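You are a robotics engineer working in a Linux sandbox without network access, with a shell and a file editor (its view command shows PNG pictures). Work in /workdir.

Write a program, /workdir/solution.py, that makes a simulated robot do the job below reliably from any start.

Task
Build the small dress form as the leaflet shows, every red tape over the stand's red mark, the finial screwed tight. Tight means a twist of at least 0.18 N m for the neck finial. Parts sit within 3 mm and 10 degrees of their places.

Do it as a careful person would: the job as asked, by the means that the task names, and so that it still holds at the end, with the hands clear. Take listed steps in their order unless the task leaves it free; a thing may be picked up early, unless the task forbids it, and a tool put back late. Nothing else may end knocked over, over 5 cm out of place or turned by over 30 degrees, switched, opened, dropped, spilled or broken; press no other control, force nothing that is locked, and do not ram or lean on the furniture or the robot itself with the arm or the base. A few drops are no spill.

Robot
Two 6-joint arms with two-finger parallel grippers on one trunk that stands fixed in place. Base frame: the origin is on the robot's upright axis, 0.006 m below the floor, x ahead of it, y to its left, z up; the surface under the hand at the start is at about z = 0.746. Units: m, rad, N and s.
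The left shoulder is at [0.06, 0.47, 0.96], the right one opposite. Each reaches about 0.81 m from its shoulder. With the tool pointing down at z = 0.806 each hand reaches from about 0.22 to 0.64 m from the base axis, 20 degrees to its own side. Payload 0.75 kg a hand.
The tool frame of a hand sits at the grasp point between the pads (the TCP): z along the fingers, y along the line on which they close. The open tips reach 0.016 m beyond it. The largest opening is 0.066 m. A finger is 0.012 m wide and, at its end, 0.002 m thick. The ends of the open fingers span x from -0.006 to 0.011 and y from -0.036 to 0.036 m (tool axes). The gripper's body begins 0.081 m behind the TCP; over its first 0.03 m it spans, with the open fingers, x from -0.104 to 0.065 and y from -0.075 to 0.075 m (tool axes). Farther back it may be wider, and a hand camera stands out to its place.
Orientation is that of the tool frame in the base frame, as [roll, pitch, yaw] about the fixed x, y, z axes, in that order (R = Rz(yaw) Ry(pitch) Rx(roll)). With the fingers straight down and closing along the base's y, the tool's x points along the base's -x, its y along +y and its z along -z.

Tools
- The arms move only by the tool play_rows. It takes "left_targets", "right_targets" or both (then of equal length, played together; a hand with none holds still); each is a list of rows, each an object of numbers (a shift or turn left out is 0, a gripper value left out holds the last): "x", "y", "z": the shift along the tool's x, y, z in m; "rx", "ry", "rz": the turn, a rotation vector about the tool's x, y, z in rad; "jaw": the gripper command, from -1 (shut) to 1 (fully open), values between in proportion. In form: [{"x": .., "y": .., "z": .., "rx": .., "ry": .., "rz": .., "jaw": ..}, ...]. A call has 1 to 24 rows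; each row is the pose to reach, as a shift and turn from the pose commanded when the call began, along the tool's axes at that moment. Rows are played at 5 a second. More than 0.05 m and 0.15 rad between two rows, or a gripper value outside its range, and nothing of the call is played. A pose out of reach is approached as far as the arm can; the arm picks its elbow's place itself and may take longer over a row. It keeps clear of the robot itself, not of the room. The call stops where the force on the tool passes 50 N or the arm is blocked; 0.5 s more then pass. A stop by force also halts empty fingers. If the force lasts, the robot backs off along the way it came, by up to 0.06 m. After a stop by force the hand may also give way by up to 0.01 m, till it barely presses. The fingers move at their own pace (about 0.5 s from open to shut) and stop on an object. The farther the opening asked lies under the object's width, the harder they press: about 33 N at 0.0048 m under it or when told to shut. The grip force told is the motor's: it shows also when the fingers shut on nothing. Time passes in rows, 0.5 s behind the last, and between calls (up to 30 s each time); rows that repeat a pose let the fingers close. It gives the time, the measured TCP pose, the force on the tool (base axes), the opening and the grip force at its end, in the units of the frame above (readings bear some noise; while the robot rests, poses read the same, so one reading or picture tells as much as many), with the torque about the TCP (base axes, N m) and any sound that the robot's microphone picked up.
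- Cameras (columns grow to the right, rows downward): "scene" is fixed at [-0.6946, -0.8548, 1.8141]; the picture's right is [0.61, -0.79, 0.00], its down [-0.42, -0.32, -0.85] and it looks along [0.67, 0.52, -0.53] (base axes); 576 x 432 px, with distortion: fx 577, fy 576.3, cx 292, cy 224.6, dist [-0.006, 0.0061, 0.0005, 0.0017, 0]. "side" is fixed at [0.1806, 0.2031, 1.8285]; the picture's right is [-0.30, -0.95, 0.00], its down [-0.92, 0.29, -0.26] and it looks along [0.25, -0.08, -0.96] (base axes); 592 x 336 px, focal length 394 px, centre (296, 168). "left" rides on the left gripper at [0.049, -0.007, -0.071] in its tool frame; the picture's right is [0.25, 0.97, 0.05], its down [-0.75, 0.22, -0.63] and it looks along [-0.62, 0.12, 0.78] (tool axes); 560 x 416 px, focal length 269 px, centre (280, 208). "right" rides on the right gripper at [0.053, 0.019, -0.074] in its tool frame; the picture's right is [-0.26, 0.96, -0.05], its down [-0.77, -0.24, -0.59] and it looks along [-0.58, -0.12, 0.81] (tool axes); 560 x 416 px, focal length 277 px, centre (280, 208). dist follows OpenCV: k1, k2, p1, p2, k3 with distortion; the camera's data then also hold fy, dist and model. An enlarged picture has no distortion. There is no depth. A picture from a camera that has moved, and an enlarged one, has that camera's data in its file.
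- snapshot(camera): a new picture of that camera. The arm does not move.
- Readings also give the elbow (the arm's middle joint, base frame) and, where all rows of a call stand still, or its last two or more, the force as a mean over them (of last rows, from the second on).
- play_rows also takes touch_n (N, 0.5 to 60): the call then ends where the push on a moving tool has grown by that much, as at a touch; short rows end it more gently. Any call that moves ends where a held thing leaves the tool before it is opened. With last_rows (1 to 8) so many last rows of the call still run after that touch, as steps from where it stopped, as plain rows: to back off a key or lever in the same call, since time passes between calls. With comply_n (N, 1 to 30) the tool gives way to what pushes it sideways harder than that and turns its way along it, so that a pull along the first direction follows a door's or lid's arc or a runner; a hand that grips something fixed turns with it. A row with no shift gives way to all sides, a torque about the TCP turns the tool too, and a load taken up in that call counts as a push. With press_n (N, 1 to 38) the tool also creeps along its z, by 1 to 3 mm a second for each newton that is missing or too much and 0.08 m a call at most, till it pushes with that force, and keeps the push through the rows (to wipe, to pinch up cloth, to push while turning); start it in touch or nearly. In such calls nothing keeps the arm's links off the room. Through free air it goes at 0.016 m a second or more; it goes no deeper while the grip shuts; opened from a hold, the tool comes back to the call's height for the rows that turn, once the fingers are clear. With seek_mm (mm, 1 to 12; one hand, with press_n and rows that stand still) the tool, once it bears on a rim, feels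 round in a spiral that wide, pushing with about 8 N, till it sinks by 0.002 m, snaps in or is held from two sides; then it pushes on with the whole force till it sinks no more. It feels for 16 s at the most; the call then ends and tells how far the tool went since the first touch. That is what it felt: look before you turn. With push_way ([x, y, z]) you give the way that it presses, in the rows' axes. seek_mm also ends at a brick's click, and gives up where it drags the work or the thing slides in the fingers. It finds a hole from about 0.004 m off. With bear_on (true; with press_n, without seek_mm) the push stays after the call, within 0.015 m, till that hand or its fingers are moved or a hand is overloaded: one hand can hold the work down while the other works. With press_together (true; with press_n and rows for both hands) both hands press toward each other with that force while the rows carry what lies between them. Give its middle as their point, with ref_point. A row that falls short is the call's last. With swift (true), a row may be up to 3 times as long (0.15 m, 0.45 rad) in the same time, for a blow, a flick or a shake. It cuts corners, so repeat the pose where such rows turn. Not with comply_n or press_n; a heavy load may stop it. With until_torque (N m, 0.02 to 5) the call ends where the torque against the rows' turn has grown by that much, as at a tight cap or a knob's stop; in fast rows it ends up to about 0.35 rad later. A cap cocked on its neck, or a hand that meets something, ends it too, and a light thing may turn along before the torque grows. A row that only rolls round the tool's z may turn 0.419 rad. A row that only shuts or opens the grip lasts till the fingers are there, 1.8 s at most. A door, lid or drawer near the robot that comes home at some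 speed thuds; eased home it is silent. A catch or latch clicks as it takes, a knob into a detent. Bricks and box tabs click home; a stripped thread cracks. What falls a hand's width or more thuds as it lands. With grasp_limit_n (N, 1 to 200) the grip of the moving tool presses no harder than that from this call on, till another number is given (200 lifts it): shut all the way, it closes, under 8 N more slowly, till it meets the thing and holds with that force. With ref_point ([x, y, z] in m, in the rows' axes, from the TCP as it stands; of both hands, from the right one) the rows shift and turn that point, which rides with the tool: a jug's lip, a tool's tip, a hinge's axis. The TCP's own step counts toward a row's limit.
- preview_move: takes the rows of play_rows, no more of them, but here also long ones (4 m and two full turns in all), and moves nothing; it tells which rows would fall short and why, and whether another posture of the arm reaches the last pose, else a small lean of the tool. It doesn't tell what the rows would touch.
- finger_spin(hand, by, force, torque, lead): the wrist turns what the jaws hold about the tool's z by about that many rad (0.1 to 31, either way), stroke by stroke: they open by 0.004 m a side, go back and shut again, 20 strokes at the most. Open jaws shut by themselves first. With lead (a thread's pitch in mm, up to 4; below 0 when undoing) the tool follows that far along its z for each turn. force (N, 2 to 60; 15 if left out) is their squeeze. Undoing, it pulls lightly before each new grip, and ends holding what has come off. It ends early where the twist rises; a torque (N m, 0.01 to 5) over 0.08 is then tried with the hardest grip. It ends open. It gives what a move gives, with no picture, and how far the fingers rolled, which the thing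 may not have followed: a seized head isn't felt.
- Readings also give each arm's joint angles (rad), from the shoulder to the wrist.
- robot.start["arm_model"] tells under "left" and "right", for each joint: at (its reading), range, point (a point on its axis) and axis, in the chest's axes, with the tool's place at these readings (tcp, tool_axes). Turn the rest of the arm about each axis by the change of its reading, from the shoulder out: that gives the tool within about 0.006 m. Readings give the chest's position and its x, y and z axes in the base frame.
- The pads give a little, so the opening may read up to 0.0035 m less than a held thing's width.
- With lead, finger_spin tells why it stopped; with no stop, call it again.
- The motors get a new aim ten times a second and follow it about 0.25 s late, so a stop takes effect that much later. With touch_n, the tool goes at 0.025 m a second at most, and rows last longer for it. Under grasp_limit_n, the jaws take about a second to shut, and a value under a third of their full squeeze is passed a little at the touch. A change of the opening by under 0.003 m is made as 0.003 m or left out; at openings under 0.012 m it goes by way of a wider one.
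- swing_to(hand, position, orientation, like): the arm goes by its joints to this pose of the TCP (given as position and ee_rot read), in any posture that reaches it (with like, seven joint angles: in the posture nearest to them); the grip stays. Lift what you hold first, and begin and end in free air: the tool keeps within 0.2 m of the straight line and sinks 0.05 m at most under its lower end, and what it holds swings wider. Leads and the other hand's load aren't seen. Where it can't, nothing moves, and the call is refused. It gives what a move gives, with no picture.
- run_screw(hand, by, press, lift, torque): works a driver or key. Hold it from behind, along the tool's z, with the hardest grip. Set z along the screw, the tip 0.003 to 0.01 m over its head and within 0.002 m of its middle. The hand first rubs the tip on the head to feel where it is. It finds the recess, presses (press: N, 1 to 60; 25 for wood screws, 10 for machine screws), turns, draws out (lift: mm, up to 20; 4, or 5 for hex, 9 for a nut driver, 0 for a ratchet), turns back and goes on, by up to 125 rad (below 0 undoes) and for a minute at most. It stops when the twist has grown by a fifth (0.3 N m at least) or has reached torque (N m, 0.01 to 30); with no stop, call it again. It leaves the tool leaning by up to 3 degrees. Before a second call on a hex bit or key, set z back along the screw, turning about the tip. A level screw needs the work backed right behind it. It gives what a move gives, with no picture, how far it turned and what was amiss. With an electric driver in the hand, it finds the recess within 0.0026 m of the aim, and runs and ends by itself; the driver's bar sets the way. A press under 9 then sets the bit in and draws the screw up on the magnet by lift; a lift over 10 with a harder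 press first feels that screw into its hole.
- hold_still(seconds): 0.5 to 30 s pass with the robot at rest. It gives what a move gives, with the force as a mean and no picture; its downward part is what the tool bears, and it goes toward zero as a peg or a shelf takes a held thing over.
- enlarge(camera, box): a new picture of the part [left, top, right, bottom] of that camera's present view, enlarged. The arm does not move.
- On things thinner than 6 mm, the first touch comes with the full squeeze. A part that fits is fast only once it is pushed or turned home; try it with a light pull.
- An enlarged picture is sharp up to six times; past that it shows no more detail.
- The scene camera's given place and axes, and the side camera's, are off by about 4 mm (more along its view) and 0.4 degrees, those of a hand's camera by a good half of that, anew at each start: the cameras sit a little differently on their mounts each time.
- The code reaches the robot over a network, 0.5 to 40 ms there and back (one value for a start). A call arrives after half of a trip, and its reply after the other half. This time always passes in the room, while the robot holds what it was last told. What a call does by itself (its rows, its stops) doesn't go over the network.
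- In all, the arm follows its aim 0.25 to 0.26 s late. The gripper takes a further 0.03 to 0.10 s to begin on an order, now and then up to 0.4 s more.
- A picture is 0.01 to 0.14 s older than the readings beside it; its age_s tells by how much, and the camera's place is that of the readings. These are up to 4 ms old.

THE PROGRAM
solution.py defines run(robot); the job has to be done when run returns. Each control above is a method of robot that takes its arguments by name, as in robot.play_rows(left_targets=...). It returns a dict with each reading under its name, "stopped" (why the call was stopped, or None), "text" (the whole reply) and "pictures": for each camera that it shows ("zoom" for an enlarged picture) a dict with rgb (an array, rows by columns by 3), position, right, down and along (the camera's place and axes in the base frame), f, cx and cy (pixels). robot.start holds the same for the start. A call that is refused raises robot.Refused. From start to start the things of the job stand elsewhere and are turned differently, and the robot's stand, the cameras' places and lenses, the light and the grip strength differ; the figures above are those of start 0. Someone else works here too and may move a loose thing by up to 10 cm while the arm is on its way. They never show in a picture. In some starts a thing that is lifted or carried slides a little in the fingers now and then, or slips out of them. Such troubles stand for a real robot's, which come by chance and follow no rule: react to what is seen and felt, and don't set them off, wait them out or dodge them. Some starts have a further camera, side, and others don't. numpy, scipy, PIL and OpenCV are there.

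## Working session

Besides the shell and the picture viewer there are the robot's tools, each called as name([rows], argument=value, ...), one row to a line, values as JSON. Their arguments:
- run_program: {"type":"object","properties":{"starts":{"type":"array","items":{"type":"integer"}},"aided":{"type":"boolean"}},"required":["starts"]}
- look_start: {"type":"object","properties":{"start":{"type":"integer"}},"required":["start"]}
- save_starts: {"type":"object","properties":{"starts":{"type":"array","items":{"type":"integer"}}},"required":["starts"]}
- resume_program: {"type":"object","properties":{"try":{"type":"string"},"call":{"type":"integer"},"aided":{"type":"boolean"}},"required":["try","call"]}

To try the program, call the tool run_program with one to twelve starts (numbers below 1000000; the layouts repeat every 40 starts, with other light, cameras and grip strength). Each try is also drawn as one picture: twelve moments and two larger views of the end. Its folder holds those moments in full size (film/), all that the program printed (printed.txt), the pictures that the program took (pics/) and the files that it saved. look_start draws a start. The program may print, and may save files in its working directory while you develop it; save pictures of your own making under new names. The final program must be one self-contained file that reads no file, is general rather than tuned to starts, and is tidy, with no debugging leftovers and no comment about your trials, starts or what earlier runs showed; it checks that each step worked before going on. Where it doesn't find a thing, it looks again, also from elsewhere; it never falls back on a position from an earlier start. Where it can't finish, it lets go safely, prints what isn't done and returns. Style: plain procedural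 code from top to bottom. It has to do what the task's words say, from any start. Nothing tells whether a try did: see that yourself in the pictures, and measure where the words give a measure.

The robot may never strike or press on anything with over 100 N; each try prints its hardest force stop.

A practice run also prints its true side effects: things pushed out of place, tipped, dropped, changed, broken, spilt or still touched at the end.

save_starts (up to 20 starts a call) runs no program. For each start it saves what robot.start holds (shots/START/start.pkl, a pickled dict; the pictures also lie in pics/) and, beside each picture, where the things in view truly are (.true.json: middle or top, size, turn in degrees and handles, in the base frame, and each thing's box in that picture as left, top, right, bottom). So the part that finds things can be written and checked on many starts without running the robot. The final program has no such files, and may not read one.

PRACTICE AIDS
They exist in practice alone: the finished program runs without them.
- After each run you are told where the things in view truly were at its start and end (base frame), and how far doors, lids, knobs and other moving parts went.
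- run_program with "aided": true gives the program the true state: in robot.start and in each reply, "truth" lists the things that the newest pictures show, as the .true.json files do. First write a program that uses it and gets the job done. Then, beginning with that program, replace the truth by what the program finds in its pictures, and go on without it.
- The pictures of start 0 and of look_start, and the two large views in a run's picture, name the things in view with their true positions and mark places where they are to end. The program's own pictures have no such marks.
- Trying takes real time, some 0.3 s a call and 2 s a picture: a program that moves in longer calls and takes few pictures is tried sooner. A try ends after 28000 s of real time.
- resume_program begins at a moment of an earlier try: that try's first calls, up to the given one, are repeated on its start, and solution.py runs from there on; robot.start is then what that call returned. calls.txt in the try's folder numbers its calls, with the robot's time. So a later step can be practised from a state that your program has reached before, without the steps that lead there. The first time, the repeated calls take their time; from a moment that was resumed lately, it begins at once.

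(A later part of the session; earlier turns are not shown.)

run_program(starts=[60,47,51,62,63,64,66,67,68,69,70,71], aided=true)

```text
start 60: the program ran to its end; ended at 1309 s after 919 calls; force stops 0; side effects: none; picture: runs/044_start60/film.png
truly, at the start (base frame, m): dress form stand middle [0.459, -0.012, 0.857], turned 136.0 degrees; turned column middle [0.619, -0.091, 0.762], turned -1.0 degrees; hip block middle [0.298, 0.411, 0.762], turned -154.0 degrees; waist block middle [0.459, 0.303, 0.76], turned 39.0 degrees; bust block middle [0.488, -0.153, 0.759], turned 108.0 degrees; shoulder block middle [0.358, -0.22, 0.757], turned 91.0 degrees; neck block middle [0.392, -0.116, 0.75], turned -40.0 degrees; neck finial middle [0.309, 0.211, 0.754], turned -132.0 degrees; dress form leaflet middle [0.654, 0.306, 0.884], turned -85.0 degrees; pencil cup middle [0.758, -0.197, 0.789], turned 105.0 degrees; floss box middle [0.341, -0.537, 0.782], turned 95.0 degrees
truly, at the end (base frame, m): dress form stand middle [0.393, 0.063, 0.857], turned 119.0 degrees; turned column middle [0.392, 0.063, 0.781], turned 0.0 degrees; hip block middle [0.391, 0.061, 0.823], turned 119.0 degrees; waist block middle [0.392, 0.062, 0.863], turned 118.0 degrees; bust block middle [0.395, 0.064, 0.899], turned 118.0 degrees; shoulder block middle [0.393, 0.063, 0.932], turned 121.0 degrees; neck block middle [0.393, 0.063, 0.956], turned 115.0 degrees; neck finial middle [0.393, 0.063, 0.978], turned -152.0 degrees
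truly, parts that move: pink mailer left inner wall turns from 90 (shut) to 0 (open) degrees: 0 at the start, 0 to 0 on the way, 0 at the end; pink mailer left wall top turns from 90 (shut) to 0 (open) degrees: 0 at the start, 0 to 0 on the way, 0 at the end
The dress form is built and its finial is tight.

start 47: the program ran to its end; ended at 1090 s after 696 calls; force stops 0; side effects: none; picture: runs/044_start47/film.png
truly, at the start (base frame, m): dress form stand middle [0.516, 0.022, 0.86], turned 177.0 degrees; turned column middle [0.459, -0.392, 0.756], turned 178.0 degrees; hip block middle [0.318, 0.042, 0.756], turned 67.0 degrees; waist block middle [0.411, 0.345, 0.753], turned -157.0 degrees; bust block middle [0.387, -0.296, 0.752], turned -175.0 degrees; shoulder block middle [0.361, -0.181, 0.749], turned -166.0 degrees; neck block middle [0.402, 0.233, 0.742], turned -44.0 degrees; neck finial middle [0.541, -0.176, 0.747], turned 8.0 degrees; dress form leaflet middle [0.72, 0.16, 0.865], turned -100.0 degrees
truly, at the end (base frame, m): dress form stand middle [0.43, 0.146, 0.86], turned 166.0 degrees; turned column middle [0.43, 0.146, 0.776], turned 163.0 degrees; hip block middle [0.429, 0.144, 0.822], turned 167.0 degrees; waist block middle [0.43, 0.145, 0.866], turned 164.0 degrees; bust block middle [0.43, 0.149, 0.906], turned 163.0 degrees; shoulder block middle [0.43, 0.147, 0.943], turned 167.0 degrees; neck block middle [0.43, 0.147, 0.969], turned 163.0 degrees; neck finial middle [0.43, 0.146, 0.993], turned -108.0 degrees; needle box middle [0.272, -0.594, 0.74], turned -38.0 degrees
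truly, parts that move: pink mailer left inner wall turns from 90 (shut) to 0 (open) degrees: 0 at the start, 0 to 0 on the way, 0 at the end; pink mailer left wall top turns from 90 (shut) to 0 (open) degrees: 0 at the start, 0 to 0 on the way, 0 at the end; pink mailer left back ear turns from 90 (shut) to 0 (open) degrees: 0 at the start, 0 to 0 on the way, 0 at the end; pink mailer left lid wing turns from 90 (shut) to 0 (open) degrees: 0 at the start, 0 to 0 on the way, 0 at the end; pink mailer left outer wall turns from 90 (shut) to 0 (open) degrees: -0 at the start, -0 to -0 on the way, -0 at the end
The dress form is built and its finial is tight.

start 51: the program ran to its end; ended at 1214 s after 833 calls; force stops 0; side effects: none; picture: runs/044_start51/film.png
truly, at the start (base frame, m): dress form stand middle [0.409, 0.05, 0.864], turned -95.0 degrees; turned column middle [0.293, 0.053, 0.767], turned 0.0 degrees; hip block middle [0.412, -0.246, 0.767], turned -18.0 degrees; waist block middle [0.421, 0.231, 0.765], turned 41.0 degrees; bust block middle [0.22, -0.299, 0.764], turned 119.0 degrees; shoulder block middle [0.256, 0.387, 0.761], turned -91.0 degrees; neck block middle [0.332, -0.063, 0.755], turned 147.0 degrees; neck finial middle [0.201, 0.013, 0.759], turned 16.0 degrees; black thread cone middle [0.627, -0.326, 0.802], turned 117.0 degrees; dress form leaflet middle [0.619, 0.241, 0.872], turned -92.0 degrees; needle box middle [0.314, -0.553, 0.754], turned 11.0 degrees; floss box middle [0.198, -0.518, 0.755], turned -43.0 degrees
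truly, at the end (base frame, m): dress form stand middle [0.4, 0.087, 0.864], turned -104.0 degrees; turned column middle [0.401, 0.087, 0.786], turned 109.0 degrees; hip block middle [0.402, 0.087, 0.828], turned -105.0 degrees; waist block middle [0.401, 0.087, 0.869], turned -104.0 degrees; bust block middle [0.397, 0.088, 0.906], turned -104.0 degrees; shoulder block middle [0.4, 0.087, 0.94], turned -104.0 degrees; neck block middle [0.4, 0.087, 0.964], turned -104.0 degrees; neck finial middle [0.4, 0.087, 0.986], turned 40.0 degrees; floss box middle [0.198, -0.518, 0.755], turned -43.0 degrees; needle box middle [0.314, -0.553, 0.754], turned 11.0 degrees
truly, parts that move: pink mailer left inner wall turns from 90 (shut) to 0 (open) degrees: 0 at the start, 0 to 0 on the way, 0 at the end; pink mailer left wall top turns from 90 (shut) to 0 (open) degrees: 0 at the start, 0 to 0 on the way, 0 at the end; pink mailer left back ear turns from 90 (shut) to 0 (open) degrees: 0 at the start, 0 to 0 on the way, 0 at the end; pink mailer left outer wall turns from 90 (shut) to 0 (open) degrees: -0 at the start, -0 to -0 on the way, -0 at the end; pink mailer left lid wing turns from 90 (shut) to 0 (open) degrees: 0 at the start, 0 to 0 on the way, 0 at the end; pink mailer left front ear turns from 90 (shut) to 0 (open) degrees: -0 at the start, -0 to -0 on the way, -0 at the end
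setback: the column is not where it should be
setback: the bust sticks on the rod
The dress form is built and its finial is tight.

start 62: the program ran to its end; ended at 1119 s after 708 calls; force stops 0; side effects: none; picture: runs/044_start62/film.png
truly, at the start (base frame, m): dress form stand middle [0.505, -0.03, 0.853], turned 172.0 degrees; turned column middle [0.499, 0.142, 0.758], turned -162.0 degrees; hip block middle [0.574, -0.33, 0.758], turned -77.0 degrees; waist block middle [0.48, 0.306, 0.757], turned -77.0 degrees; bust block middle [0.404, 0.164, 0.755], turned -7.0 degrees; shoulder block middle [0.479, -0.2, 0.753], turned 69.0 degrees; neck block middle [0.612, -0.142, 0.746], turned -59.0 degrees; neck finial middle [0.374, -0.105, 0.751], turned 36.0 degrees; dress form leaflet middle [0.712, 0.257, 0.863], turned -87.0 degrees
truly, at the end (base frame, m): dress form stand middle [0.378, 0.067, 0.853], turned 170.0 degrees; turned column middle [0.377, 0.066, 0.777], turned -81.0 degrees; hip block middle [0.377, 0.064, 0.819], turned 173.0 degrees; waist block middle [0.377, 0.065, 0.858], turned 170.0 degrees; bust block middle [0.378, 0.069, 0.895], turned 169.0 degrees; shoulder block middle [0.378, 0.067, 0.928], turned 169.0 degrees; neck block middle [0.378, 0.066, 0.952], turned 169.0 degrees; neck finial middle [0.378, 0.067, 0.974], turned -117.0 degrees; floss box middle [0.358, -0.555, 0.747], turned 7.0 degrees
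truly, parts that move: pink mailer left inner wall turns from 90 (shut) to 0 (open) degrees: 0 at the start, 0 to 0 on the way, 0 at the end; pink mailer left wall top turns from 90 (shut) to 0 (open) degrees: 0 at the start, 0 to 0 on the way, 0 at the end; pink mailer left back ear turns from 90 (shut) to 0 (open) degrees: 0 at the start, 0 to 0 on the way, 0 at the end; pink mailer left outer wall turns from 90 (shut) to 0 (open) degrees: -0 at the start, -0 to -0 on the way, -0 at the end
setback: the shoulder is not where it should be
The dress form is built and its finial is tight.

start 63: the program ran to its end; ended at 511 s after 302 calls; force stops 0; side effects: none; picture: runs/044_start63/film.png
truly, at the start (base frame, m): dress form stand middle [0.36, -0.196, 0.881], turned 10.0 degrees; turned column middle [0.251, -0.078, 0.771], turned -89.0 degrees; hip block middle [0.554, 0.043, 0.771], turned -33.0 degrees; waist block middle [0.149, -0.323, 0.769], turned 138.0 degrees; bust block middle [0.346, 0.123, 0.768], turned 142.0 degrees; shoulder block middle [0.299, -0.322, 0.765], turned 93.0 degrees; neck block middle [0.339, -0.046, 0.758], turned -118.0 degrees; neck finial middle [0.588, 0.095, 0.762], turned 26.0 degrees; pink mailer left outer wall middle [-0.11, -0.73, 0.749], turned to -0.0 degrees (shut 90.0, open 0.0)
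truly, at the end (base frame, m): dress form stand middle [0.36, -0.196, 0.881], turned 10.0 degrees; turned column middle [0.251, -0.078, 0.771], turned -89.0 degrees; hip block middle [0.554, 0.043, 0.771], turned -33.0 degrees; waist block middle [0.147, -0.32, 0.769], turned 138.0 degrees; bust block middle [0.346, 0.123, 0.768], turned 142.0 degrees; shoulder block middle [0.299, -0.322, 0.765], turned 93.0 degrees; neck block middle [0.339, -0.046, 0.758], turned -118.0 degrees; neck finial middle [0.588, 0.095, 0.762], turned 26.0 degrees
truly, parts that move: pink mailer left outer wall turns from 90 (shut) to 0 (open) degrees: -0 at the start, -0 to -0 on the way, -0 at the end; pink mailer left lid wing turns from 90 (shut) to 0 (open) degrees: 0 at the start, 0 to 0 on the way, 0 at the end
Not done: the waist cannot be found. Still to be fitted: column, hip, waist, bust, shoulder, neck, finial.

start 64: the program ran to its end; ended at 879 s after 533 calls; force stops 0; side effects: df finial was dropped, not set down; picture: runs/044_start64/film.png
truly, at the start (base frame, m): dress form stand middle [0.324, -0.042, 0.861], turned 123.0 degrees; turned column middle [0.407, -0.124, 0.759], turned -77.0 degrees; hip block middle [0.489, 0.0, 0.759], turned -78.0 degrees; waist block middle [0.478, 0.147, 0.757], turned 44.0 degrees; bust block middle [0.464, 0.292, 0.755], turned -7.0 degrees; shoulder block middle [0.369, -0.222, 0.753], turned 100.0 degrees; neck block middle [0.48, -0.251, 0.746], turned 176.0 degrees; neck finial middle [0.269, 0.16, 0.75], turned -23.0 degrees; dress form leaflet middle [0.664, 0.202, 0.87], turned -93.0 degrees; grey thread cone middle [0.651, -0.169, 0.799], turned 103.0 degrees
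truly, at the end (base frame, m): dress form stand middle [0.328, -0.043, 0.861], turned 122.0 degrees; turned column middle [0.328, -0.042, 0.778], turned -22.0 degrees; hip block middle [0.326, -0.044, 0.823], turned 121.0 degrees; waist block middle [0.327, -0.044, 0.866], turned 123.0 degrees; bust block middle [0.331, -0.041, 0.906], turned 122.0 degrees; shoulder block middle [0.328, -0.042, 0.941], turned 123.0 degrees; neck block middle [0.328, -0.043, 0.967], turned 122.0 degrees; neck finial middle [0.448, -0.023, 0.749], turned -79.0 degrees; floss box middle [0.232, -0.479, 0.745], turned -66.0 degrees; needle box middle [0.359, -0.523, 0.744], turned -13.0 degrees
truly, parts that move: pink mailer left inner wall turns from 90 (shut) to 0 (open) degrees: 0 at the start, 0 to 0 on the way, 0 at the end
setback: the finial is not where it should be
setback: the finial cannot be brought to the rod
setback: the finial cannot be brought to the rod
setback: the finial cannot be brought to the rod
setback: the finial cannot be brought to the rod
setback: the finial cannot be brought to the rod
setback: the finial cannot be brought to the rod
setback: the finial cannot be brought to the rod
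setback: the finial cannot be brought to the rod
setback: the finial cannot be brought to the rod
setback: the finial cannot be brought to the rod
setback: the finial cannot be brought to the rod
setback: the finial cannot be brought to the rod
setback: the finial cannot be brought to the rod
setback: the finial cannot be brought to the rod
Not done: the finial cannot be brought to the rod. Still to be fitted: finial.

start 66: the program ran to its end; ended at 510 s after 319 calls; force stops 0; side effects: none; picture: runs/044_start66/film.png
truly, at the start (base frame, m): dress form stand middle [0.332, 0.025, 0.86], turned -91.0 degrees; turned column middle [0.248, 0.247, 0.763], turned 34.0 degrees; hip block middle [0.394, -0.298, 0.763], turned -131.0 degrees; waist block middle [0.372, 0.147, 0.761], turned -13.0 degrees; bust block middle [0.548, 0.018, 0.76], turned -7.0 degrees; shoulder block middle [0.33, 0.284, 0.758], turned -83.0 degrees; neck block middle [0.479, 0.031, 0.751], turned -51.0 degrees; neck finial middle [0.536, -0.07, 0.755], turned 94.0 degrees; dress form leaflet middle [0.602, 0.32, 0.872], turned -88.0 degrees; grey thread cone middle [0.531, -0.447, 0.805], turned 102.0 degrees
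truly, at the end (base frame, m): dress form stand middle [0.332, 0.025, 0.86], turned -91.0 degrees; turned column middle [0.248, 0.247, 0.763], turned 34.0 degrees; hip block middle [0.394, -0.298, 0.763], turned -131.0 degrees; waist block middle [0.372, 0.147, 0.761], turned -13.0 degrees; bust block middle [0.548, 0.018, 0.76], turned -7.0 degrees; shoulder block middle [0.33, 0.284, 0.758], turned -83.0 degrees; neck block middle [0.479, 0.031, 0.751], turned -51.0 degrees; neck finial middle [0.536, -0.07, 0.755], turned 94.0 degrees; floss box middle [0.258, -0.524, 0.751], turned -60.0 degrees; needle box middle [0.376, -0.524, 0.759], turned 18.0 degrees; pink mailer left inner wall middle [0.273, -0.635, 0.743], turned to 0.0 degrees (shut 90.0, open 0.0)
truly, parts that move: pink mailer left inner wall turns from 90 (shut) to 0 (open) degrees: 0 at the start, 0 to 0 on the way, 0 at the end; pink mailer left wall top turns from 90 (shut) to 0 (open) degrees: 0 at the start, 0 to 0 on the way, 0 at the end; pink mailer left outer wall turns from 90 (shut) to 0 (open) degrees: -0 at the start, -0 to -0 on the way, -0 at the end
Not done: the neck cannot be found. Still to be fitted: column, hip, waist, bust, shoulder, neck, finial.

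start 67: the program ran to its end; ended at 1137 s after 807 calls; force stops 0; side effects: none; picture: runs/044_start67/film.png
truly, at the start (base frame, m): dress form stand middle [0.489, 0.029, 0.867], turned 19.0 degrees; turned column middle [0.475, 0.174, 0.761], turned -104.0 degrees; hip block middle [0.287, -0.303, 0.761], turned 156.0 degrees; waist block middle [0.33, 0.059, 0.758], turned 95.0 degrees; bust block middle [0.329, 0.302, 0.757], turned -55.0 degrees; shoulder block middle [0.372, -0.166, 0.754], turned -146.0 degrees; neck block middle [0.572, -0.16, 0.747], turned -135.0 degrees; neck finial middle [0.291, -0.048, 0.752], turned -104.0 degrees; dress form leaflet middle [0.68, 0.21, 0.862], turned -90.0 degrees; grey thread cone middle [0.633, -0.311, 0.8], turned 32.0 degrees; pencil cup middle [0.725, -0.159, 0.785], turned -73.0 degrees
truly, at the end (base frame, m): dress form stand middle [0.429, 0.126, 0.867], turned 18.0 degrees; turned column middle [0.428, 0.127, 0.781], turned -177.0 degrees; hip block middle [0.428, 0.129, 0.828], turned 18.0 degrees; waist block middle [0.428, 0.127, 0.873], turned 18.0 degrees; bust block middle [0.429, 0.123, 0.914], turned 18.0 degrees; shoulder block middle [0.428, 0.126, 0.951], turned 17.0 degrees; neck block middle [0.429, 0.126, 0.978], turned 16.0 degrees; neck finial middle [0.429, 0.126, 1.002], turned 128.0 degrees; floss box middle [0.327, -0.547, 0.746], turned -43.0 degrees
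truly, parts that move: pink mailer left inner wall turns from 90 (shut) to 0 (open) degrees: 0 at the start, 0 to 0 on the way, 0 at the end; pink mailer left wall top turns from 90 (shut) to 0 (open) degrees: 0 at the start, 0 to 0 on the way, 0 at the end
The dress form is built and its finial is tight.

start 68: the program ran to its end; ended at 1046 s after 719 calls; force stops 0; side effects: none; picture: runs/044_start68/film.png
truly, at the start (base frame, m): dress form stand middle [0.445, 0.11, 0.854], turned 140.0 degrees; turned column middle [0.232, 0.114, 0.753], turned -23.0 degrees; hip block middle [0.297, -0.222, 0.753], turned 25.0 degrees; waist block middle [0.477, 0.313, 0.751], turned 138.0 degrees; bust block middle [0.563, 0.048, 0.75], turned -107.0 degrees; shoulder block middle [0.356, 0.32, 0.747], turned 64.0 degrees; neck block middle [0.413, 0.256, 0.74], turned 126.0 degrees; neck finial middle [0.457, -0.067, 0.745], turned -123.0 degrees; black thread cone middle [0.493, 0.517, 0.792], turned 57.0 degrees; dress form leaflet middle [0.699, 0.285, 0.857], turned -98.0 degrees
truly, at the end (base frame, m): dress form stand middle [0.42, 0.164, 0.854], turned 121.0 degrees; turned column middle [0.421, 0.164, 0.773], turned 112.0 degrees; hip block middle [0.418, 0.163, 0.817], turned 119.0 degrees; waist block middle [0.42, 0.164, 0.859], turned 121.0 degrees; bust block middle [0.423, 0.166, 0.898], turned 120.0 degrees; shoulder block middle [0.421, 0.165, 0.933], turned 120.0 degrees; neck block middle [0.42, 0.164, 0.958], turned 29.0 degrees; neck finial middle [0.42, 0.164, 0.982], turned 29.0 degrees; floss box middle [0.178, -0.398, 0.74], turned 31.0 degrees; black thread cone middle [0.493, 0.517, 0.792], turned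 57.0 degrees
truly, parts that move: pink mailer left inner wall turns from 90 (shut) to 0 (open) degrees: 0 at the start, 0 to 0 on the way, 0 at the end; pink mailer left wall top turns from 90 (shut) to 0 (open) degrees: 0 at the start, 0 to 0 on the way, 0 at the end; pink mailer left outer wall turns from 90 (shut) to 0 (open) degrees: -0 at the start, -0 to -0 on the way, -0 at the end; pink mailer left back ear turns from 90 (shut) to 0 (open) degrees: 0 at the start, 0 to 0 on the way, 0 at the end; pink mailer left lid wing turns from 90 (shut) to 0 (open) degrees: 0 at the start, 0 to 0 on the way, 0 at the end; pink mailer left front ear turns from 90 (shut) to 0 (open) degrees: -0 at the start, -0 to -0 on the way, -0 at the end
The dress form is built and its finial is tight.

start 69: the program ran to its end; ended at 1174 s after 746 calls; force stops 0; side effects: none; picture: runs/044_start69/film.png
truly, at the start (base frame, m): dress form stand middle [0.417, -0.073, 0.865], turned -113.0 degrees; turned column middle [0.445, -0.191, 0.762], turned -16.0 degrees; hip block middle [0.338, -0.306, 0.762], turned 175.0 degrees; waist block middle [0.505, -0.303, 0.76], turned 84.0 degrees; bust block middle [0.563, 0.175, 0.758], turned 115.0 degrees; shoulder block middle [0.475, 0.067, 0.756], turned 167.0 degrees; neck block middle [0.511, -0.39, 0.748], turned 10.0 degrees; neck finial middle [0.455, -0.44, 0.753], turned -117.0 degrees; dress form leaflet middle [0.702, -0.02, 0.866], turned -112.0 degrees; black thread cone middle [0.646, -0.379, 0.797], turned -80.0 degrees
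truly, at the end (base frame, m): dress form stand middle [0.382, -0.091, 0.865], turned -146.0 degrees; turned column middle [0.383, -0.091, 0.782], turned -52.0 degrees; hip block middle [0.384, -0.093, 0.827], turned -147.0 degrees; waist block middle [0.383, -0.092, 0.871], turned -147.0 degrees; bust block middle [0.381, -0.089, 0.911], turned -149.0 degrees; shoulder block middle [0.382, -0.091, 0.947], turned -147.0 degrees; neck block middle [0.383, -0.092, 0.973], turned -148.0 degrees; neck finial middle [0.382, -0.091, 0.997], turned 150.0 degrees; grey thread cone middle [0.417, -0.65, 0.797], turned -10.0 degrees
truly, parts that move: pink mailer left inner wall turns from 90 (shut) to 0 (open) degrees: 0 at the start, 0 to 0 on the way, 0 at the end
setback: the hip is not where it should be
setback: the bust is not where it should be
The dress form is built and its finial is tight.

start 70: the program ran to its end; ended at 954 s after 692 calls; force stops 0; side effects: none; picture: runs/044_start70/film.png
truly, at the start (base frame, m): dress form stand middle [0.498, 0.019, 0.864], turned -93.0 degrees; turned column middle [0.482, -0.226, 0.766], turned -94.0 degrees; hip block middle [0.306, 0.193, 0.766], turned -88.0 degrees; waist block middle [0.362, -0.265, 0.764], turned 100.0 degrees; bust block middle [0.396, 0.196, 0.762], turned -46.0 degrees; shoulder block middle [0.463, -0.303, 0.76], turned 110.0 degrees; neck block middle [0.432, -0.168, 0.753], turned -179.0 degrees; neck finial middle [0.302, -0.065, 0.758], turned 26.0 degrees; dress form leaflet middle [0.654, 0.272, 0.872], turned -81.0 degrees; grey thread cone middle [0.681, -0.087, 0.808], turned -118.0 degrees; pencil cup middle [0.662, -0.225, 0.792], turned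 -12.0 degrees; black thread cone middle [0.601, -0.37, 0.808], turned -168.0 degrees
truly, at the end (base frame, m): dress form stand middle [0.41, 0.097, 0.864], turned -94.0 degrees; turned column middle [0.41, 0.098, 0.785], turned 25.0 degrees; hip block middle [0.412, 0.098, 0.828], turned -95.0 degrees; waist block middle [0.411, 0.098, 0.869], turned -95.0 degrees; bust block middle [0.407, 0.098, 0.907], turned -95.0 degrees; shoulder block middle [0.409, 0.098, 0.942], turned -95.0 degrees; neck block middle [0.41, 0.097, 0.967], turned -96.0 degrees; neck finial middle [0.41, 0.097, 0.989], turned -96.0 degrees; floss box middle [0.414, -0.562, 0.754], turned -25.0 degrees
truly, parts that move: pink mailer left inner wall turns from 90 (shut) to 0 (open) degrees: 0 at the start, 0 to 0 on the way, 0 at the end
The dress form is built and its finial is tight.

start 71: the program ran to its end; ended at 1075 s after 728 calls; force stops 0; side effects: none; picture: runs/044_start71/film.png
truly, at the start (base frame, m): dress form stand middle [0.372, 0.092, 0.877], turned 176.0 degrees; turned column middle [0.534, 0.227, 0.772], turned -74.0 degrees; hip block middle [0.388, 0.268, 0.772], turned 83.0 degrees; waist block middle [0.499, -0.243, 0.77], turned 152.0 degrees; bust block middle [0.501, -0.047, 0.769], turned -5.0 degrees; shoulder block middle [0.482, 0.047, 0.766], turned 78.0 degrees; neck block middle [0.224, -0.261, 0.759], turned -40.0 degrees; neck finial middle [0.348, -0.107, 0.763], turned 180.0 degrees; dress form leaflet middle [0.691, 0.191, 0.884], turned -101.0 degrees; black thread cone middle [0.661, -0.258, 0.81], turned -7.0 degrees
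truly, at the end (base frame, m): dress form stand middle [0.385, 0.094, 0.877], turned 154.0 degrees; turned column middle [0.385, 0.093, 0.793], turned -112.0 degrees; hip block middle [0.385, 0.092, 0.839], turned 154.0 degrees; waist block middle [0.385, 0.093, 0.883], turned 154.0 degrees; bust block middle [0.386, 0.097, 0.924], turned 153.0 degrees; shoulder block middle [0.386, 0.095, 0.96], turned 154.0 degrees; neck block middle [0.385, 0.094, 0.987], turned 152.0 degrees; neck finial middle [0.385, 0.094, 1.011], turned -50.0 degrees; floss box middle [0.193, -0.651, 0.772], turned 43.0 degrees; needle box middle [0.339, -0.657, 0.766], turned -3.0 degrees
truly, parts that move: pink mailer left inner wall turns from 90 (shut) to 0 (open) degrees: 0 at the start, 0 to 0 on the way, 0 at the end
The dress form is built and its finial is tight.
```

```bash
cd /workdir && cat src/65_look.py
```

```text
# ---------------------------------------------------------------- looking

def picture_pose(picture):
    axes = np.c_[picture["right"], picture["down"], picture["along"]]
    return pose(Rotation.from_matrix(axes).as_matrix(), picture["position"])


def view_of(job, hand, picture, q):
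    """The picture as seen from where the hand is at joint angles q, with a mask of what the fingers hide."""
    view = dict(rgb=picture["rgb"].astype(np.float32), f=picture["f"], c=np.array([picture["cx"], picture["cy"]]) - 0.5,
                hand=hand, q=q, T=camera_pose(job, hand, q), stacked=False)
    return dict(view, hidden=finger_mask(view, true_pose(job, hand, q), opening(job, hand)))


def blank_view(job, hand):
    """The camera's present field of view, without a new picture."""
    return view_of(job, hand, job["lens"][hand], joints(job, hand))


def look(job, hand, at=None, reach=0.0):
    """A new picture by the hand's camera; with `at`, enlarged on what lies within `reach` of that point."""
    if at is None:
        picture = job["robot"].snapshot(camera=hand)["pictures"][hand]
    else:
        whole = blank_view(job, hand)
        (uv, depth), size = project(whole, at), np.array(whole["rgb"].shape[1::-1])
        half = size * np.clip(reach * whole["f"] / max(depth, 0.02) / size[1], 0.085, 0.49)
        uv = np.clip(uv, half, size - 1 - half)
        picture = job["robot"].enlarge(camera=hand, box=np.r_[uv - half, uv + half].astype(int).tolist())["pictures"]["zoom"]
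    return view_of(job, hand, picture, backward(hand, picture_pose(picture) @ inverse(job["mount"][hand])))


def screened(job, view, name, T):
    """The view with a mask of all that may hide a thing at T: nearer things, held parts, the robot, and the rod through it."""
    eye = view["T"][:3, 3]
    things = [(other, P) for other, P in standing(job).items() if other != name and norm(P[:3, 3] - eye) < norm(T[:3, 3] - eye)]
    things += [(job["held"][hand][0], held_pose(job, hand)) for hand in HANDS if job["held"][hand] and job["held"][hand][0] != name]
    mask = np.uint8((on_level(view, pixel_grid(view), DECK_TOP)[..., 0] < DECK_FRONT) & (T[2, 3] < DECK_TOP < eye[2]))
    for other, P in things:
        mask |= silhouette(view, other, P, job["model"][SCALE])
    hand = OTHER[view["hand"]]
    centres, radii = arm_balls(job, hand, joints(job, hand), opening(job, hand))
    if name in job["mounted"]:
        rod = np.arange(MESH[name]["height"] * job["model"][SCALE], rod_above(job, name), 0.003)[:, None] * UP
        centres, radii = np.r_[centres, carry(T, rod)], np.r_[radii, np.full(len(rod), 0.0055)]
    for uv, depth, radius in zip(*project(view, centres), radii):
        if 0.05 < depth < project(view, carry(T, UP * min(MESH[name]["height"] / 2, 0.02)))[1] + radius:
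            cv2.circle(mask, uv.astype(int).tolist(), int(1.2 * radius * view["f"] / depth), 1, -1)
    return dict(view, hidden=view["hidden"] | (cv2.dilate(mask, np.ones((7, 7), np.uint8)) > 0), stacked=name in job["mounted"])


def best_fit(job, view, guesses, radius, share):
    """The guess (name, pose) that fits best within `radius` of its place, if it fits well and that share of it shows."""
    scale = job["model"][SCALE]
    zooms = (0.96, 1, 1.04) if job["calibrated"] else np.exp(np.arange(-3, 4) * 0.05)
    fits = [fit_shape(view, name, T, scale, LOOSE_FIT, 2.5) for _, name, T in search_shapes(view, guesses, scale, radius, zooms)[:5]]
    fit = max(filter(None, fits), key=lambda fit: fit["score"], default=None)
    return fit if fit and fit["score"] > (0.78 if fit["name"] == "finial" else 0.66) and fit["share"] > share else None


def ways_round(job, name, T):
    """The poses in which the part has nearly the same outline, and how much speaks for each."""
    poses = spun(T, circle(LOOK_ALIKES[name]))
    return poses, np.interp(yaw_of(poses), circle(144), job["votes"][name], period=2 * np.pi)


def way_round_known(job, name):
    votes = ways_round(job, name, job["places"][name])[1]
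    return name in job["toppled"] or votes[0] > 0.3 or (votes[1:] < -0.25).all()


def note(job, view, fit):
    """Takes in a fit of a thing that stands on the table: which way its red mark faces, its place, and the sighting."""
    name, known = fit["name"], job["places"].get(fit["name"])
    job["lost"].pop(name, None)
    job["toppled"].discard(name)
    if known is None or job["calibrated"] and norm(known[:2, 3] - fit["T"][:2, 3]) > 0.007:
        job["moves"][name] += 1
        job["votes"][name] = np.zeros(144)
    if job["calibrated"] and name != "stand" and fit["T"][2, 2] < np.cos(0.12):
        job["toppled"].add(name)
        job["places"][name] = fit["T"]
        return
    for T in spun(fit["T"], circle(LOOK_ALIKES[name])):
        _, uv, normals, kinds = expected_edges(view, name, T, fit["scale"])
        mark = np.isin(kinds, (TAPE, DIAMOND)) & visible(view, uv)
        if mark.sum() >= (12 if name == "stand" else 5):
            vote = find_edges(view, uv[mark], normals[mark], kinds[mark], max(3, 4 * view["px_per_mm"]))[1].mean() - 0.4
            job["votes"][name] += vote * (abs(wrap(circle(144) - yaw_of(T))) <= min(0.3, np.pi / LOOK_ALIKES[name]))
    poses, votes = ways_round(job, name, fit["T"])
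    if votes.max() > votes[0]:
        fit = fit_shape(view, name, poses[votes.argmax()], fit["scale"], LOOSE_FIT, 4) or fit
    job["sightings"].append(dict(sighting_from(view, fit), spot=(name, job["moves"][name])))
    if job["calibrated"]:
        calibrate(job)
    job["places"][name] = sighted_pose(job, job["sightings"][-1])
    job["places"].update({other: on_table(job, T) for other, T in job["places"].items() if other not in job["toppled"]})


def on_table(job, T):
    return pose(rot_z(yaw_of(T)), np.r_[T[:2, 3], job["model"][TABLE]])


def resting(job, name, R):
    """The poses with these axes in which a thing touches the level z = 0, its middle over the origin."""
    points = MESH[name]["V"].reshape(-1, 3) * job["model"][SCALE]
    return pose(R, -R[..., 2] * [1, 1, 0] * points[-1, 2] / 2 - (R[..., 2, :] @ points.T).min(-1)[..., None] * UP)


def ways_to_lie(job, name):
    """The poses in which a thing is searched for: upright at first, after the survey also on its side and upside down."""
    axes = list(rot_z(circle(24)[:SEARCH_TURNS[name]]))
    if job["calibrated"] and name != "stand":
        axes += [R @ rot_y(np.pi) for R in axes if name not in ROUND]
        rolls = circle(1 if name in ROUND else 16 if name == "neck" else 4)[:4]
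        axes += [R @ rot_y(tilt) @ rot_z(roll) for R in rot_z(circle(24)) for tilt in np.radians([78, 91, 104]) for roll in rolls]
    return resting(job, name, np.array(axes))


def scan(job, hand, names):
    """Looks closely at each patch in the camera's view that may be one of these things."""
    view = look(job, hand)
    if not job["calibrated"]:
        job["tint"][hand] = table_tint([v for v in job["views"] if v["hand"] == hand] + [view], job["model"][TABLE])
    job["views"].append(view)
    for blob in blobs(view, job["tint"][hand], job["model"][TABLE]):
        radius, foot = blob["radius"], np.r_[blob["place"][:2], job["model"][TABLE]]
        guesses = [(name, T) for name in names for T in shifted(ways_to_lie(job, name), foot)
                   if (radius < 0.025 if MESH[name]["radius"] < 0.02 else radius > 0.017)]
        if guesses and all(norm(T[:2, 3] - foot[:2]) > 0.025 for name, T in job["places"].items() if name not in names):
            close = look(job, hand, blob["place"], 0.085 if blob["shade"] < 0.9 and radius > 0.022 else 0.058 if radius > 0.02 else 0.04)
            fit = best_fit(job, close, guesses, 0.012 + 0.6 * radius, 0.65)
            if fit:
                note(job, close, fit)


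def look_for(job, hand, name, T, share=0.45):
    """Looks from where the hand is for a thing near the pose T. Gives the view, and the fit if there is one."""
    view = look(job, hand, carry(T, UP * min(MESH[name]["height"] / 2, 0.02)), 0.018 + 1.1 * MESH[name]["radius"])
    view = screened(job, view, name, T)
    turns = circle(1 if name in job["toppled"] | {"stand"} else LOOK_ALIKES[name])
    return view, best_fit(job, view, [(name, P) for P in spun(T, turns)], 0.012, share)


def is_missing(job, view, name, T):
    """Whether the view shows the thing's place plainly, and hardly a trace of the thing."""
    fit = fit_shape(view, name, T, job["model"][SCALE], CLOSE_FIT, 3)
    return bool(fit and fit["share"] > 0.6 and fit["score"] < 0.5)


def confirm(job, hand, name):
    """Measures a thing's place anew from where the hand is. False if it isn't there, None if the place is hidden."""
    view, fit = look_for(job, hand, name, job["places"][name])
    if fit:
        note(job, view, fit)
        return True
    return False if is_missing(job, view, name, job["places"][name]) else None


def go_and_see(job, target, hands=HANDS, facing=np.zeros(3), skip=()):
    """Takes a hand to a new clear view of the target, from the side `facing` if it can. Gives the hand, or None."""
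    rng, options = job["random"], []
    for hand in hands:
        R = pointing(rng.uniform(-np.pi, np.pi, 3000), rng.uniform(0.8, 2.8, 3000), rng.normal(0, 0.8, 3000))
        clear = rng.choice([(-0.7, -0.45, 1), (0.7, -0.45, 1)] if job["held"][hand] else [(0, -0.3, 1)], 3000)
        ray = np.einsum("nij,nj->ni", R @ job["mount"][hand][:3, :3], unit(clear))
        eye = target - ray * rng.uniform(0.32 if job["held"][hand] else 0.18, 0.45, (3000, 1))
        q = joints_for(job, hand, pose(R, eye - R @ job["mount"][hand][:3, 3]))
        q, eye, ray = (a[(joint_room(q) > 0.03) & (ray[:, 2] < -0.45)] for a in (q, eye, ray))
        blocked = gaps(job, target + (eye - target)[:, None] * np.linspace(0.2, 1, 15)[:, None], skip).min(1) < 0.015
        stale = sum(np.exp(-norm(eye - before) / 0.12) for before in job["viewpoints"][-4:])
        cost = 0.3 * norm((q - joints(job, hand)) * LEVERS) + 3 * norm(eye - target) - 2 * ray @ -facing + abs(ray[:, 2] + 0.8) + blocked + 2 * stale
        free = slack(job, hand, q) > 0.035
        options += [(c, hand, a, e) for c, a, e in zip(cost[free], q[free], eye[free])]
    for _, hand, q, eye in sorted(options, key=lambda option: option[0])[:5]:
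        use(job, hand)
        if go(job, hand, q):
            job["viewpoints"].append(eye)
            return hand
    return None


def find(job, name):
    """Searches the table for a thing: round the place where it was last, then wherever it was looked at least."""
    near = job["lost"].get(name)
    taken = job["mounted"] + [held[0] for held in job["held"].values() if held]
    cells = cell_centres()[ndimage.binary_dilation(ndimage.binary_fill_holes(job["table"] > 0), iterations=2)]
    cells = np.c_[cells, np.full(len(cells), job["model"][TABLE] + 0.015)]
    interest = 1 + 3.0 * (gaps(job, cells) < 0) if near is None else 0.03 + np.exp(-(norm(cells[:, :2] - near[:2]) / 0.12) ** 2)
    for _ in range(30):
        targets = job["random"].choice(cells, 150)
        covered = np.exp(-(norm(targets[:, None] - cells) / 0.1) ** 2)
        best = (covered @ interest).argmax()
        interest = interest * (1 - 0.75 * covered[best])
        hand = go_and_see(job, targets[best])
        if hand:
            scan(job, hand, [other for other in THINGS if other not in job["places"] and other not in taken])
        if name in job["places"]:
            return build_map(job)
    raise RuntimeError(f"the {name} cannot be found")


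def make_sure_of(job, name):
    """Looks at a thing from further sides till it is clear where its red mark is."""
    for attempt in range(8):
        if way_round_known(job, name):
            return
        poses, votes = ways_round(job, name, job["places"][name])
        facing = -poses[np.argsort(-votes)[attempt % 2]][:3, 1]
        hand = go_and_see(job, poses[0][:3, 3] + 0.015 * UP, facing=facing, skip=(name,))
        if hand and confirm(job, hand, name) is False and attempt % 3 == 2:
            lose(job, name, poses[0][:3, 3])
    raise Setback(f"the red mark of the {name} cannot be seen")


def measure_stand(job, hand):
    """Measures the stand's place with this hand's camera, till two views agree on it."""
    before, seen = job["places"]["stand"][:3, 3], []
    job["moves"]["stand"] += 1
    for attempt in range(7):
        if go_and_see(job, before + 0.015 * UP, [hand], skip=["stand"]) and confirm(job, hand, "stand"):
            seen += [job["places"]["stand"][:3, 3]] * bool(job["sightings"][-1]["score"] > 0.8 - 0.03 * attempt)
        if len(seen) > 1 and norm(seen[-1] - seen[:-1]).min() < 0.0015 or attempt > 3 and not seen:
            break
    if not seen:
        lose(job, "stand", before)
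    job["places"]["stand"] = pose(job["places"]["stand"][:3, :3], np.median(seen, 0))
    job["measured"] = hand


def stand_has_moved(job, hand):
    """Whether the other hand's camera misses the stand at its place."""
    T = job["places"]["stand"]
    view, fit = look_for(job, OTHER[hand], "stand", T)
    return norm(np.cross(fit["T"][:3, 3] - T[:3, 3], unit(T[:3, 3] - view["T"][:3, 3]))) > 0.009 if fit else is_missing(job, view, "stand", T)


def is_seated(job, hand, name):
    """Whether the part is seen on its seat: from where the hand is, or else from elsewhere. The stand may have crept."""
    for attempt in range(5):
        if attempt == 2:
            measure_stand(job, hand)
        T = seat(job, name)
        if attempt == 0 or go_and_see(job, T[:3, 3] + 0.015 * UP, [hand], skip=THINGS):
            fit = look_for(job, hand, name, T)[1]
            if fit and norm((fit["T"][:3, 3] - T[:3, 3]) / [0.01, 0.01, 0.0035]) < 1:
                return True
    return False


def survey(job):
    """Looks the table over with both hands, calibrates the arms on what they see, and maps what is in the way."""
    for hand in HANDS:
        for x, y, heading, dip in SURVEY:
            T = pose(pointing(np.radians(heading) * SIDE[hand], np.radians(dip)), [x, y * SIDE[hand], SURVEY_HEIGHT])
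            if go(job, hand, backward(hand, T)):
                scan(job, hand, THINGS)
        park(job, hand)
    if len(job["sightings"]) < 6:
        raise RuntimeError("the parts cannot be made out")
    calibrate(job)
    job["calibrated"], job["places"] = True, {}
    job["sightings"] = [s for s in job["sightings"] if s["misfit"] < 8]
    for sighting in sorted(job["sightings"], key=lambda s: s["score"] - 0.05 * s["misfit"]):
        job["places"][sighting["name"]] = on_table(job, sighted_pose(job, sighting))
    build_map(job)
    for name in THINGS:
        if name not in job["places"]:
            find(job, name)
```

```bash
cd /workdir && for s in 63 66; do echo == $s; cut -c1-150 runs/044_start$s/log.txt | head -40; done; echo; grep -n neck runs/044_start68/log.txt | cut -c1-170
```

```text
== 63
 > clear_hands call 2 t 5 cpu 0
 > survey call 6 t 15 cpu 0
  > find waist call 146 t 110 cpu 27
 > clear_hands call 297 t 498 cpu 67
== 66
 > clear_hands call 2 t 3 cpu 0
 > survey call 8 t 22 cpu 0
  > find neck call 134 t 111 cpu 24
 > clear_hands call 313 t 495 cpu 62

129: > take left neck call 440 t 629 cpu 60
130:  look 443 left neck True 0.96 1.0 off [ 0.8 -3.7  1.4 -0.3  0.4 90.4] err [  -7.3    5.     1.3 -179.4    0. ]
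131:  in hand 448 neck 0.9 1.0 opening 0.0517 moved [-0.7  0.7  0.8 -2.1  2.6 -0.1] err [-7.7  5.1  0.7 90.2  0. ]
132:  in hand 451 neck 0.92 1.0 opening 0.0245 moved [-0.6  0.6 -0.  -0.  -0.1  0. ] err [-7.5  4.3  1.2 89.9  0. ]
135:  in hand 455 neck 0.83 1.0 opening 0.0244 moved [-0.  -0.8 -0.2 -1.7  0.9  0.2] err [-7.1  4.3  0.6 90.9  4. ]
136:  in hand 458 neck 0.93 1.0 opening 0.0244 moved [-0.4  0.2  0.1 -0.  -0.   0. ] err [-7.2  4.4  0.7 90.5  3. ]
137:  AT TIP neck left true miss [ 1.07 -0.9 ] yaw 90.1
140:  in hand 464 neck 0.93 1.0 opening 0.0244 moved [ 0.5 -0.3 -0.   0.   0.  -0. ] err [-8.   5.   0.2 90.6  3. ]
141:  AT TIP neck left true miss [2.11 0.05] yaw 90.2
144:  in hand 475 neck 0.92 1.0 opening 0.0244 moved [-0.4  0.1  0.  -0.  -0.   0. ] err [-7.1  4.5  1.1 90.6  3. ]
145:  AT TIP neck left true miss [-1.97  1.07] yaw 89.9
149:  look 488 left neck True 0.95 0.53 off [ 0.2  0.2  1.  -0.1 -0.   0.5] err [-7.3  4.6  0.4 90.9  0. ]
169:  look 531 left neck True 0.95 0.42 off [-1.1 -0.5  0.3  0.2  1.7 -0.7] err [-8.1  5.  -0.1 90.5  0. ]
```

```bash
cd /workdir && cat dev/replay.py; cat dev/lib.py; cat src/15_shapes.py; ls runs/044_start68/pics | sed -n 1,400p | tr '\n' ' ' | cut -c1-1500
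```

```text
import lib
from lib import *
LAST={}
_fit=lib.fit_shape
def _f(view,*a):
    f=_fit(view,*a)
    if f and (LAST.get('view') is not view or f['score']>LAST['fit']['score']): LAST['view'],LAST['fit']=view,f
    return f
lib.fit_shape=_f
class Pic:
    def __init__(s,run,n):
        L=[int(l.split()[0]) for l in open(f'/workdir/runs/{run}/calls.txt') if 'enlarge' in l or 'snapshot' in l]; F=sorted((int(os.path.basename(f).split('_')[0]),f) for f in glob.glob(f'/workdir/runs/{run}/pics/*.png')); f=s.file=F[-len(L):][L.index(n)][1]; p=json.load(open(f[:-4]+'.json')); p['rgb']=cv2.imread(f)[:,:,::-1]; s.p=p
    def enlarge(s,**k): return dict(pictures=dict(zoom=s.p))
    def snapshot(s,camera): return dict(pictures={camera:s.p})
def setup(job,run,n,hand):
    job['robot']=Pic(run,n); T=picture_pose(job['robot'].p)@inverse(job['mount'][hand])
    job['readings']=dict(job['readings'],**{hand+'_position':T[:3,3],hand+'_ee_rot':Rotation.from_matrix(T[:3,:3]).as_euler('xyz')}); LAST.clear()
_C={}
def again(run,n,do=True):
    if run not in _C: _C[run]=loadjob(run),pickle.load(open(f'/workdir/runs/{run}/rec.pkl','rb'))
    job,R=_C[run]; a,j=R[n]; job=dict(job,**j); job['robot']=Pic(run,n); LAST.clear()
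    return job,a,do and getattr(lib,a[0])(job,*(a[1:4] if a[0]=='see_in_hand' else a[1:]))
def sheet(I,n=5):
    n=min(len(I),n); I=I+[I[0]*0]*(-len(I)%n); cv2.imwrite('/workdir/dev/m.png',np.vstack([np.hstack(I[i:i+n]) for i in range(0,len(I),n)]))
if __name__=='__main__':
    I=[]
    for a in sys.argv[1:]:
        run,calls=a.split(':')
        for c in calls.split(','):
            again(run,int(c)); I.append(draw(LAST['view'],LAST['fit'],320,c) if LAST else cv2.resize(Pic(run,int(c)).p['rgb'][:,:,::-1],(320,320)))
    sheet(I,4)
import glob,os
exec(''.join(open(f).read() for f in sorted(glob.glob('/workdir/src/*.py'))+['/workdir/dev/dbg.py']))
from common import truth,start,pics,PARTS
from mont import mont
import json,sys
np.set_printoptions(linewidth=200,suppress=True,precision=2)
NOM=np.array([[120,120,250],[32,32,45],[82,53.5,45],[72.2,48.6,41],[74,51.9,38],[80,46.7,33],[30,27.55,19],[25.1,25.1,28]])/1000
def true_scale(s):
    T=truth(s%40); S=np.array([T[n]['size'] for n in PARTS]); return (S*NOM).sum()/(NOM**2).sum()
def mkview(p):
    return dict(T=picture_pose(p),f=p['f'],c=np.array([p['cx'],p['cy']])-0.5,rgb=p['rgb'].astype(np.float32),hidden=np.zeros(p['rgb'].shape[:2],bool),stacked=False)
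def fileview(f):
    p=json.load(open(f[:-4]+'.json')); p['rgb']=cv2.imread(f)[:,:,::-1]; return mkview(p)
def loadjob(run,name='job.pkl'):
    import gzip; j=pickle.load(gzip.open(f'/workdir/runs/{run}/{name}','rb')); j['room']=j['room'].astype(float); j.setdefault('clearance',1.0); j.setdefault('toppled',set()); j.setdefault('aim_is_exact',dict(left=True,right=True)); return j

# The parts' shapes in mm, at scale 1. A row is (z, radius), or (z, half length, depth in front, depth behind).
# A part's x runs along its length; its red tape or mark is on the side of -y.
SHAPES = {
    "stand": dict(rows=[(0, 60), (6.9, 60), (8, 59.5), (16, 18), (20, 17.5), (20.1, 4), (235.5, 4), (240.5, 2.5), (240.6, 2.9),
                  (249, 2.9), (250, 2)], square=(5, 6, 7), samples=260, diamond=(58.4, 29.8, 8.1, 44.1, 10, 13.7, 16)),
    "column": dict(rows=[(0, 15.9), (10, 15.9), (15, 10.9), (30, 11), (35, 15.9), (45, 16)], bore=6.2),
    "hip": dict(rows=[(0, 40, 24, 27.9), (7.5, 40.8, 24.4, 28.8), (15, 41, 24.5, 28.9), (22.5, 40.9, 24.5, 29),
                (30, 39.9, 24.3, 28.2), (37.5, 38.1, 23.8, 26.9), (45, 36.1, 23.3, 25.3)], power=2.3, hole=4.4, band=19.9),
    "waist": dict(rows=[(0, 36.1, 23.3, 25.4), (5.9, 33.6, 22.4, 23.4), (11.7, 30.8, 21.4, 21.1), (17.6, 28.4, 20.3, 19.3),
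                  (23.4, 27.6, 20.1, 18.6), (29.3, 27.9, 20.3, 18.7), (35.1, 28.6, 20.8, 18.9), (41, 29.9, 22.1, 19.5)],
                  power=2.3, hole=4.4, band=23),
    "bust": dict(rows=[(0, 29.9, 22.1, 19.5), (5.4, 31.4, 24.9, 20.3), (10.9, 32.9, 26.5, 21.1), (16.3, 34.3, 29, 21.8),
                 (21.7, 35, 28.8, 22.4), (27.1, 35.3, 27.4, 22.8), (32.6, 35.8, 25.5, 22.9), (38, 37.1, 23.9, 23)], power=2.3,
                 hole=4.4, band=17.8),
    "shoulder": dict(rows=[(0, 37, 23.9, 22.9), (6, 39, 21.9, 22.3), (12, 40, 20.2, 21.5), (16, 39.7, 19.1, 20.7),
                     (19, 39, 18.3, 19.9), (22, 37.9, 17.6, 19), (25, 34, 16.7, 17.8), (29, 24.8, 15.3, 16),
                     (33, 14.9, 13.7, 13.8)], power=2.3, hole=4.4),
    "neck": dict(rows=[(0, 15, 13.7, 13.8), (3, 13.7, 13.3, 13.3), (7, 13, 12.9, 12.9), (13, 12.6, 12.6, 12.5),
                 (19, 12.5, 12.5, 12.5)], power=2.3, hole=4.4, band=3.9),
    "finial": dict(rows=[(0, 12.4), (15, 12.4), (16, 11.9), (19, 4.8), (23.9, 7), (28, 3)]),
}
ORDER = ("column", "hip", "waist", "bust", "shoulder", "neck", "finial")
THINGS = ("stand",) + ORDER
ROUND = ("column", "finial")
SEAT = dict(zip(ORDER, 0.02 + np.cumsum([0] + [SHAPES[name]["rows"][-1][0] / 1000 for name in ORDER])))
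GRIP_HEIGHT = dict(column=0.038, hip=0.024, waist=0.026, bust=0.022, shoulder=0.016, neck=0.012, finial=0.01)
GRIP_DIPS = np.radians([28, 34, 45, 60, 75, 90, 110, 125, 139])
GRIP_SKEWS = np.radians([0, -9, 9, -18, 18, -27, 27, -36, 36, -48, 48, -60, 60, 90])
# In how many ways round a thing has nearly the same outline, and how many turns of 15 degrees a search has to try.
LOOK_ALIKES = dict(stand=48, column=1, hip=2, waist=2, bust=2, shoulder=2, neck=4, finial=1)
SEARCH_TURNS = dict(stand=1, column=1, hip=24, waist=24, bust=24, shoulder=24, neck=6, finial=1)
OUTLINE, RIM, HOLE, BAND, TAPE, DIAMOND = range(6)
BAND_PROUD, TAPE_PROUD = 0.0002, 0.0006
LOOSE_FIT = (0.02, 0.02, 0.02, 0.06, 0.06, 0.3)
CLOSE_FIT = (0.004, 0.004, 0.004, 0.1, 0.1, 0.1)
STILL_FIT = (0.0005, 0.0005, 0.0005, 0.005, 0.005, 0.003)


class Setback(Exception):
    """A step did not work out; the job goes on from how things are now."""

000_left.json 000_left.png 000_right.json 000_right.png 000_scene.json 000_scene.png 000_side.json 000_side.png 014_left.json 014_left.png 015_zoom.json 015_zoom.png 016_zoom.json 016_zoom.png 017_zoom.json 017_zoom.png 018_zoom.json 018_zoom.png 019_zoom.json 019_zoom.png 020_zoom.json 020_zoom.png 021_zoom.json 021_zoom.png 022_zoom.json 022_zoom.png 023_zoom.json 023_zoom.png 024_zoom.json 024_zoom.png 025_zoom.json 025_zoom.png 026_zoom.json 026_zoom.png 027_zoom.json 027_zoom.png 028_zoom.json 028_zoom.png 029_zoom.json 029_zoom.png 030_zoom.json 030_zoom.png 031_zoom.json 031_zoom.png 034_left.json 034_left.png 035_zoom.json 035_zoom.png 036_zoom.json 036_zoom.png 037_zoom.json 037_zoom.png 038_zoom.json 038_zoom.png 039_zoom.json 039_zoom.png 040_zoom.json 040_zoom.png 041_zoom.json 041_zoom.png 042_zoom.json 042_zoom.png 043_zoom.json 043_zoom.png 044_zoom.json 044_zoom.png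 045_zoom.json 045_zoom.png 046_zoom.json 046_zoom.png 047_zoom.json 047_zoom.png 048_zoom.json 048_zoom.png 049_zoom.json 049_zoom.png 050_zoom.json 050_zoom.png 051_zoom.json 051_zoom.png 052_zoom.json 052_zoom.png 053_zoom.json 053_zoom.png 056_left.json 056_left.png 057_zoom.json 057_zoom.png 058_zoom.json 058_zoom.png 059_zoom.json 059_zoom.png 060_zoom.json 060_zoom.png 061_zoom.json 061_zoom.png 062_zoom.json 062_zoom.png 063_zoom.json 063_zoom.png 064_zoom.json 064_zoom.png 065_zoom.json 065_zoom.png 066_zoom.json 066_zoom.png 067_zoom.json 067_zoom.png 068_zoom.json 068_zoom.png 071_left.js
```

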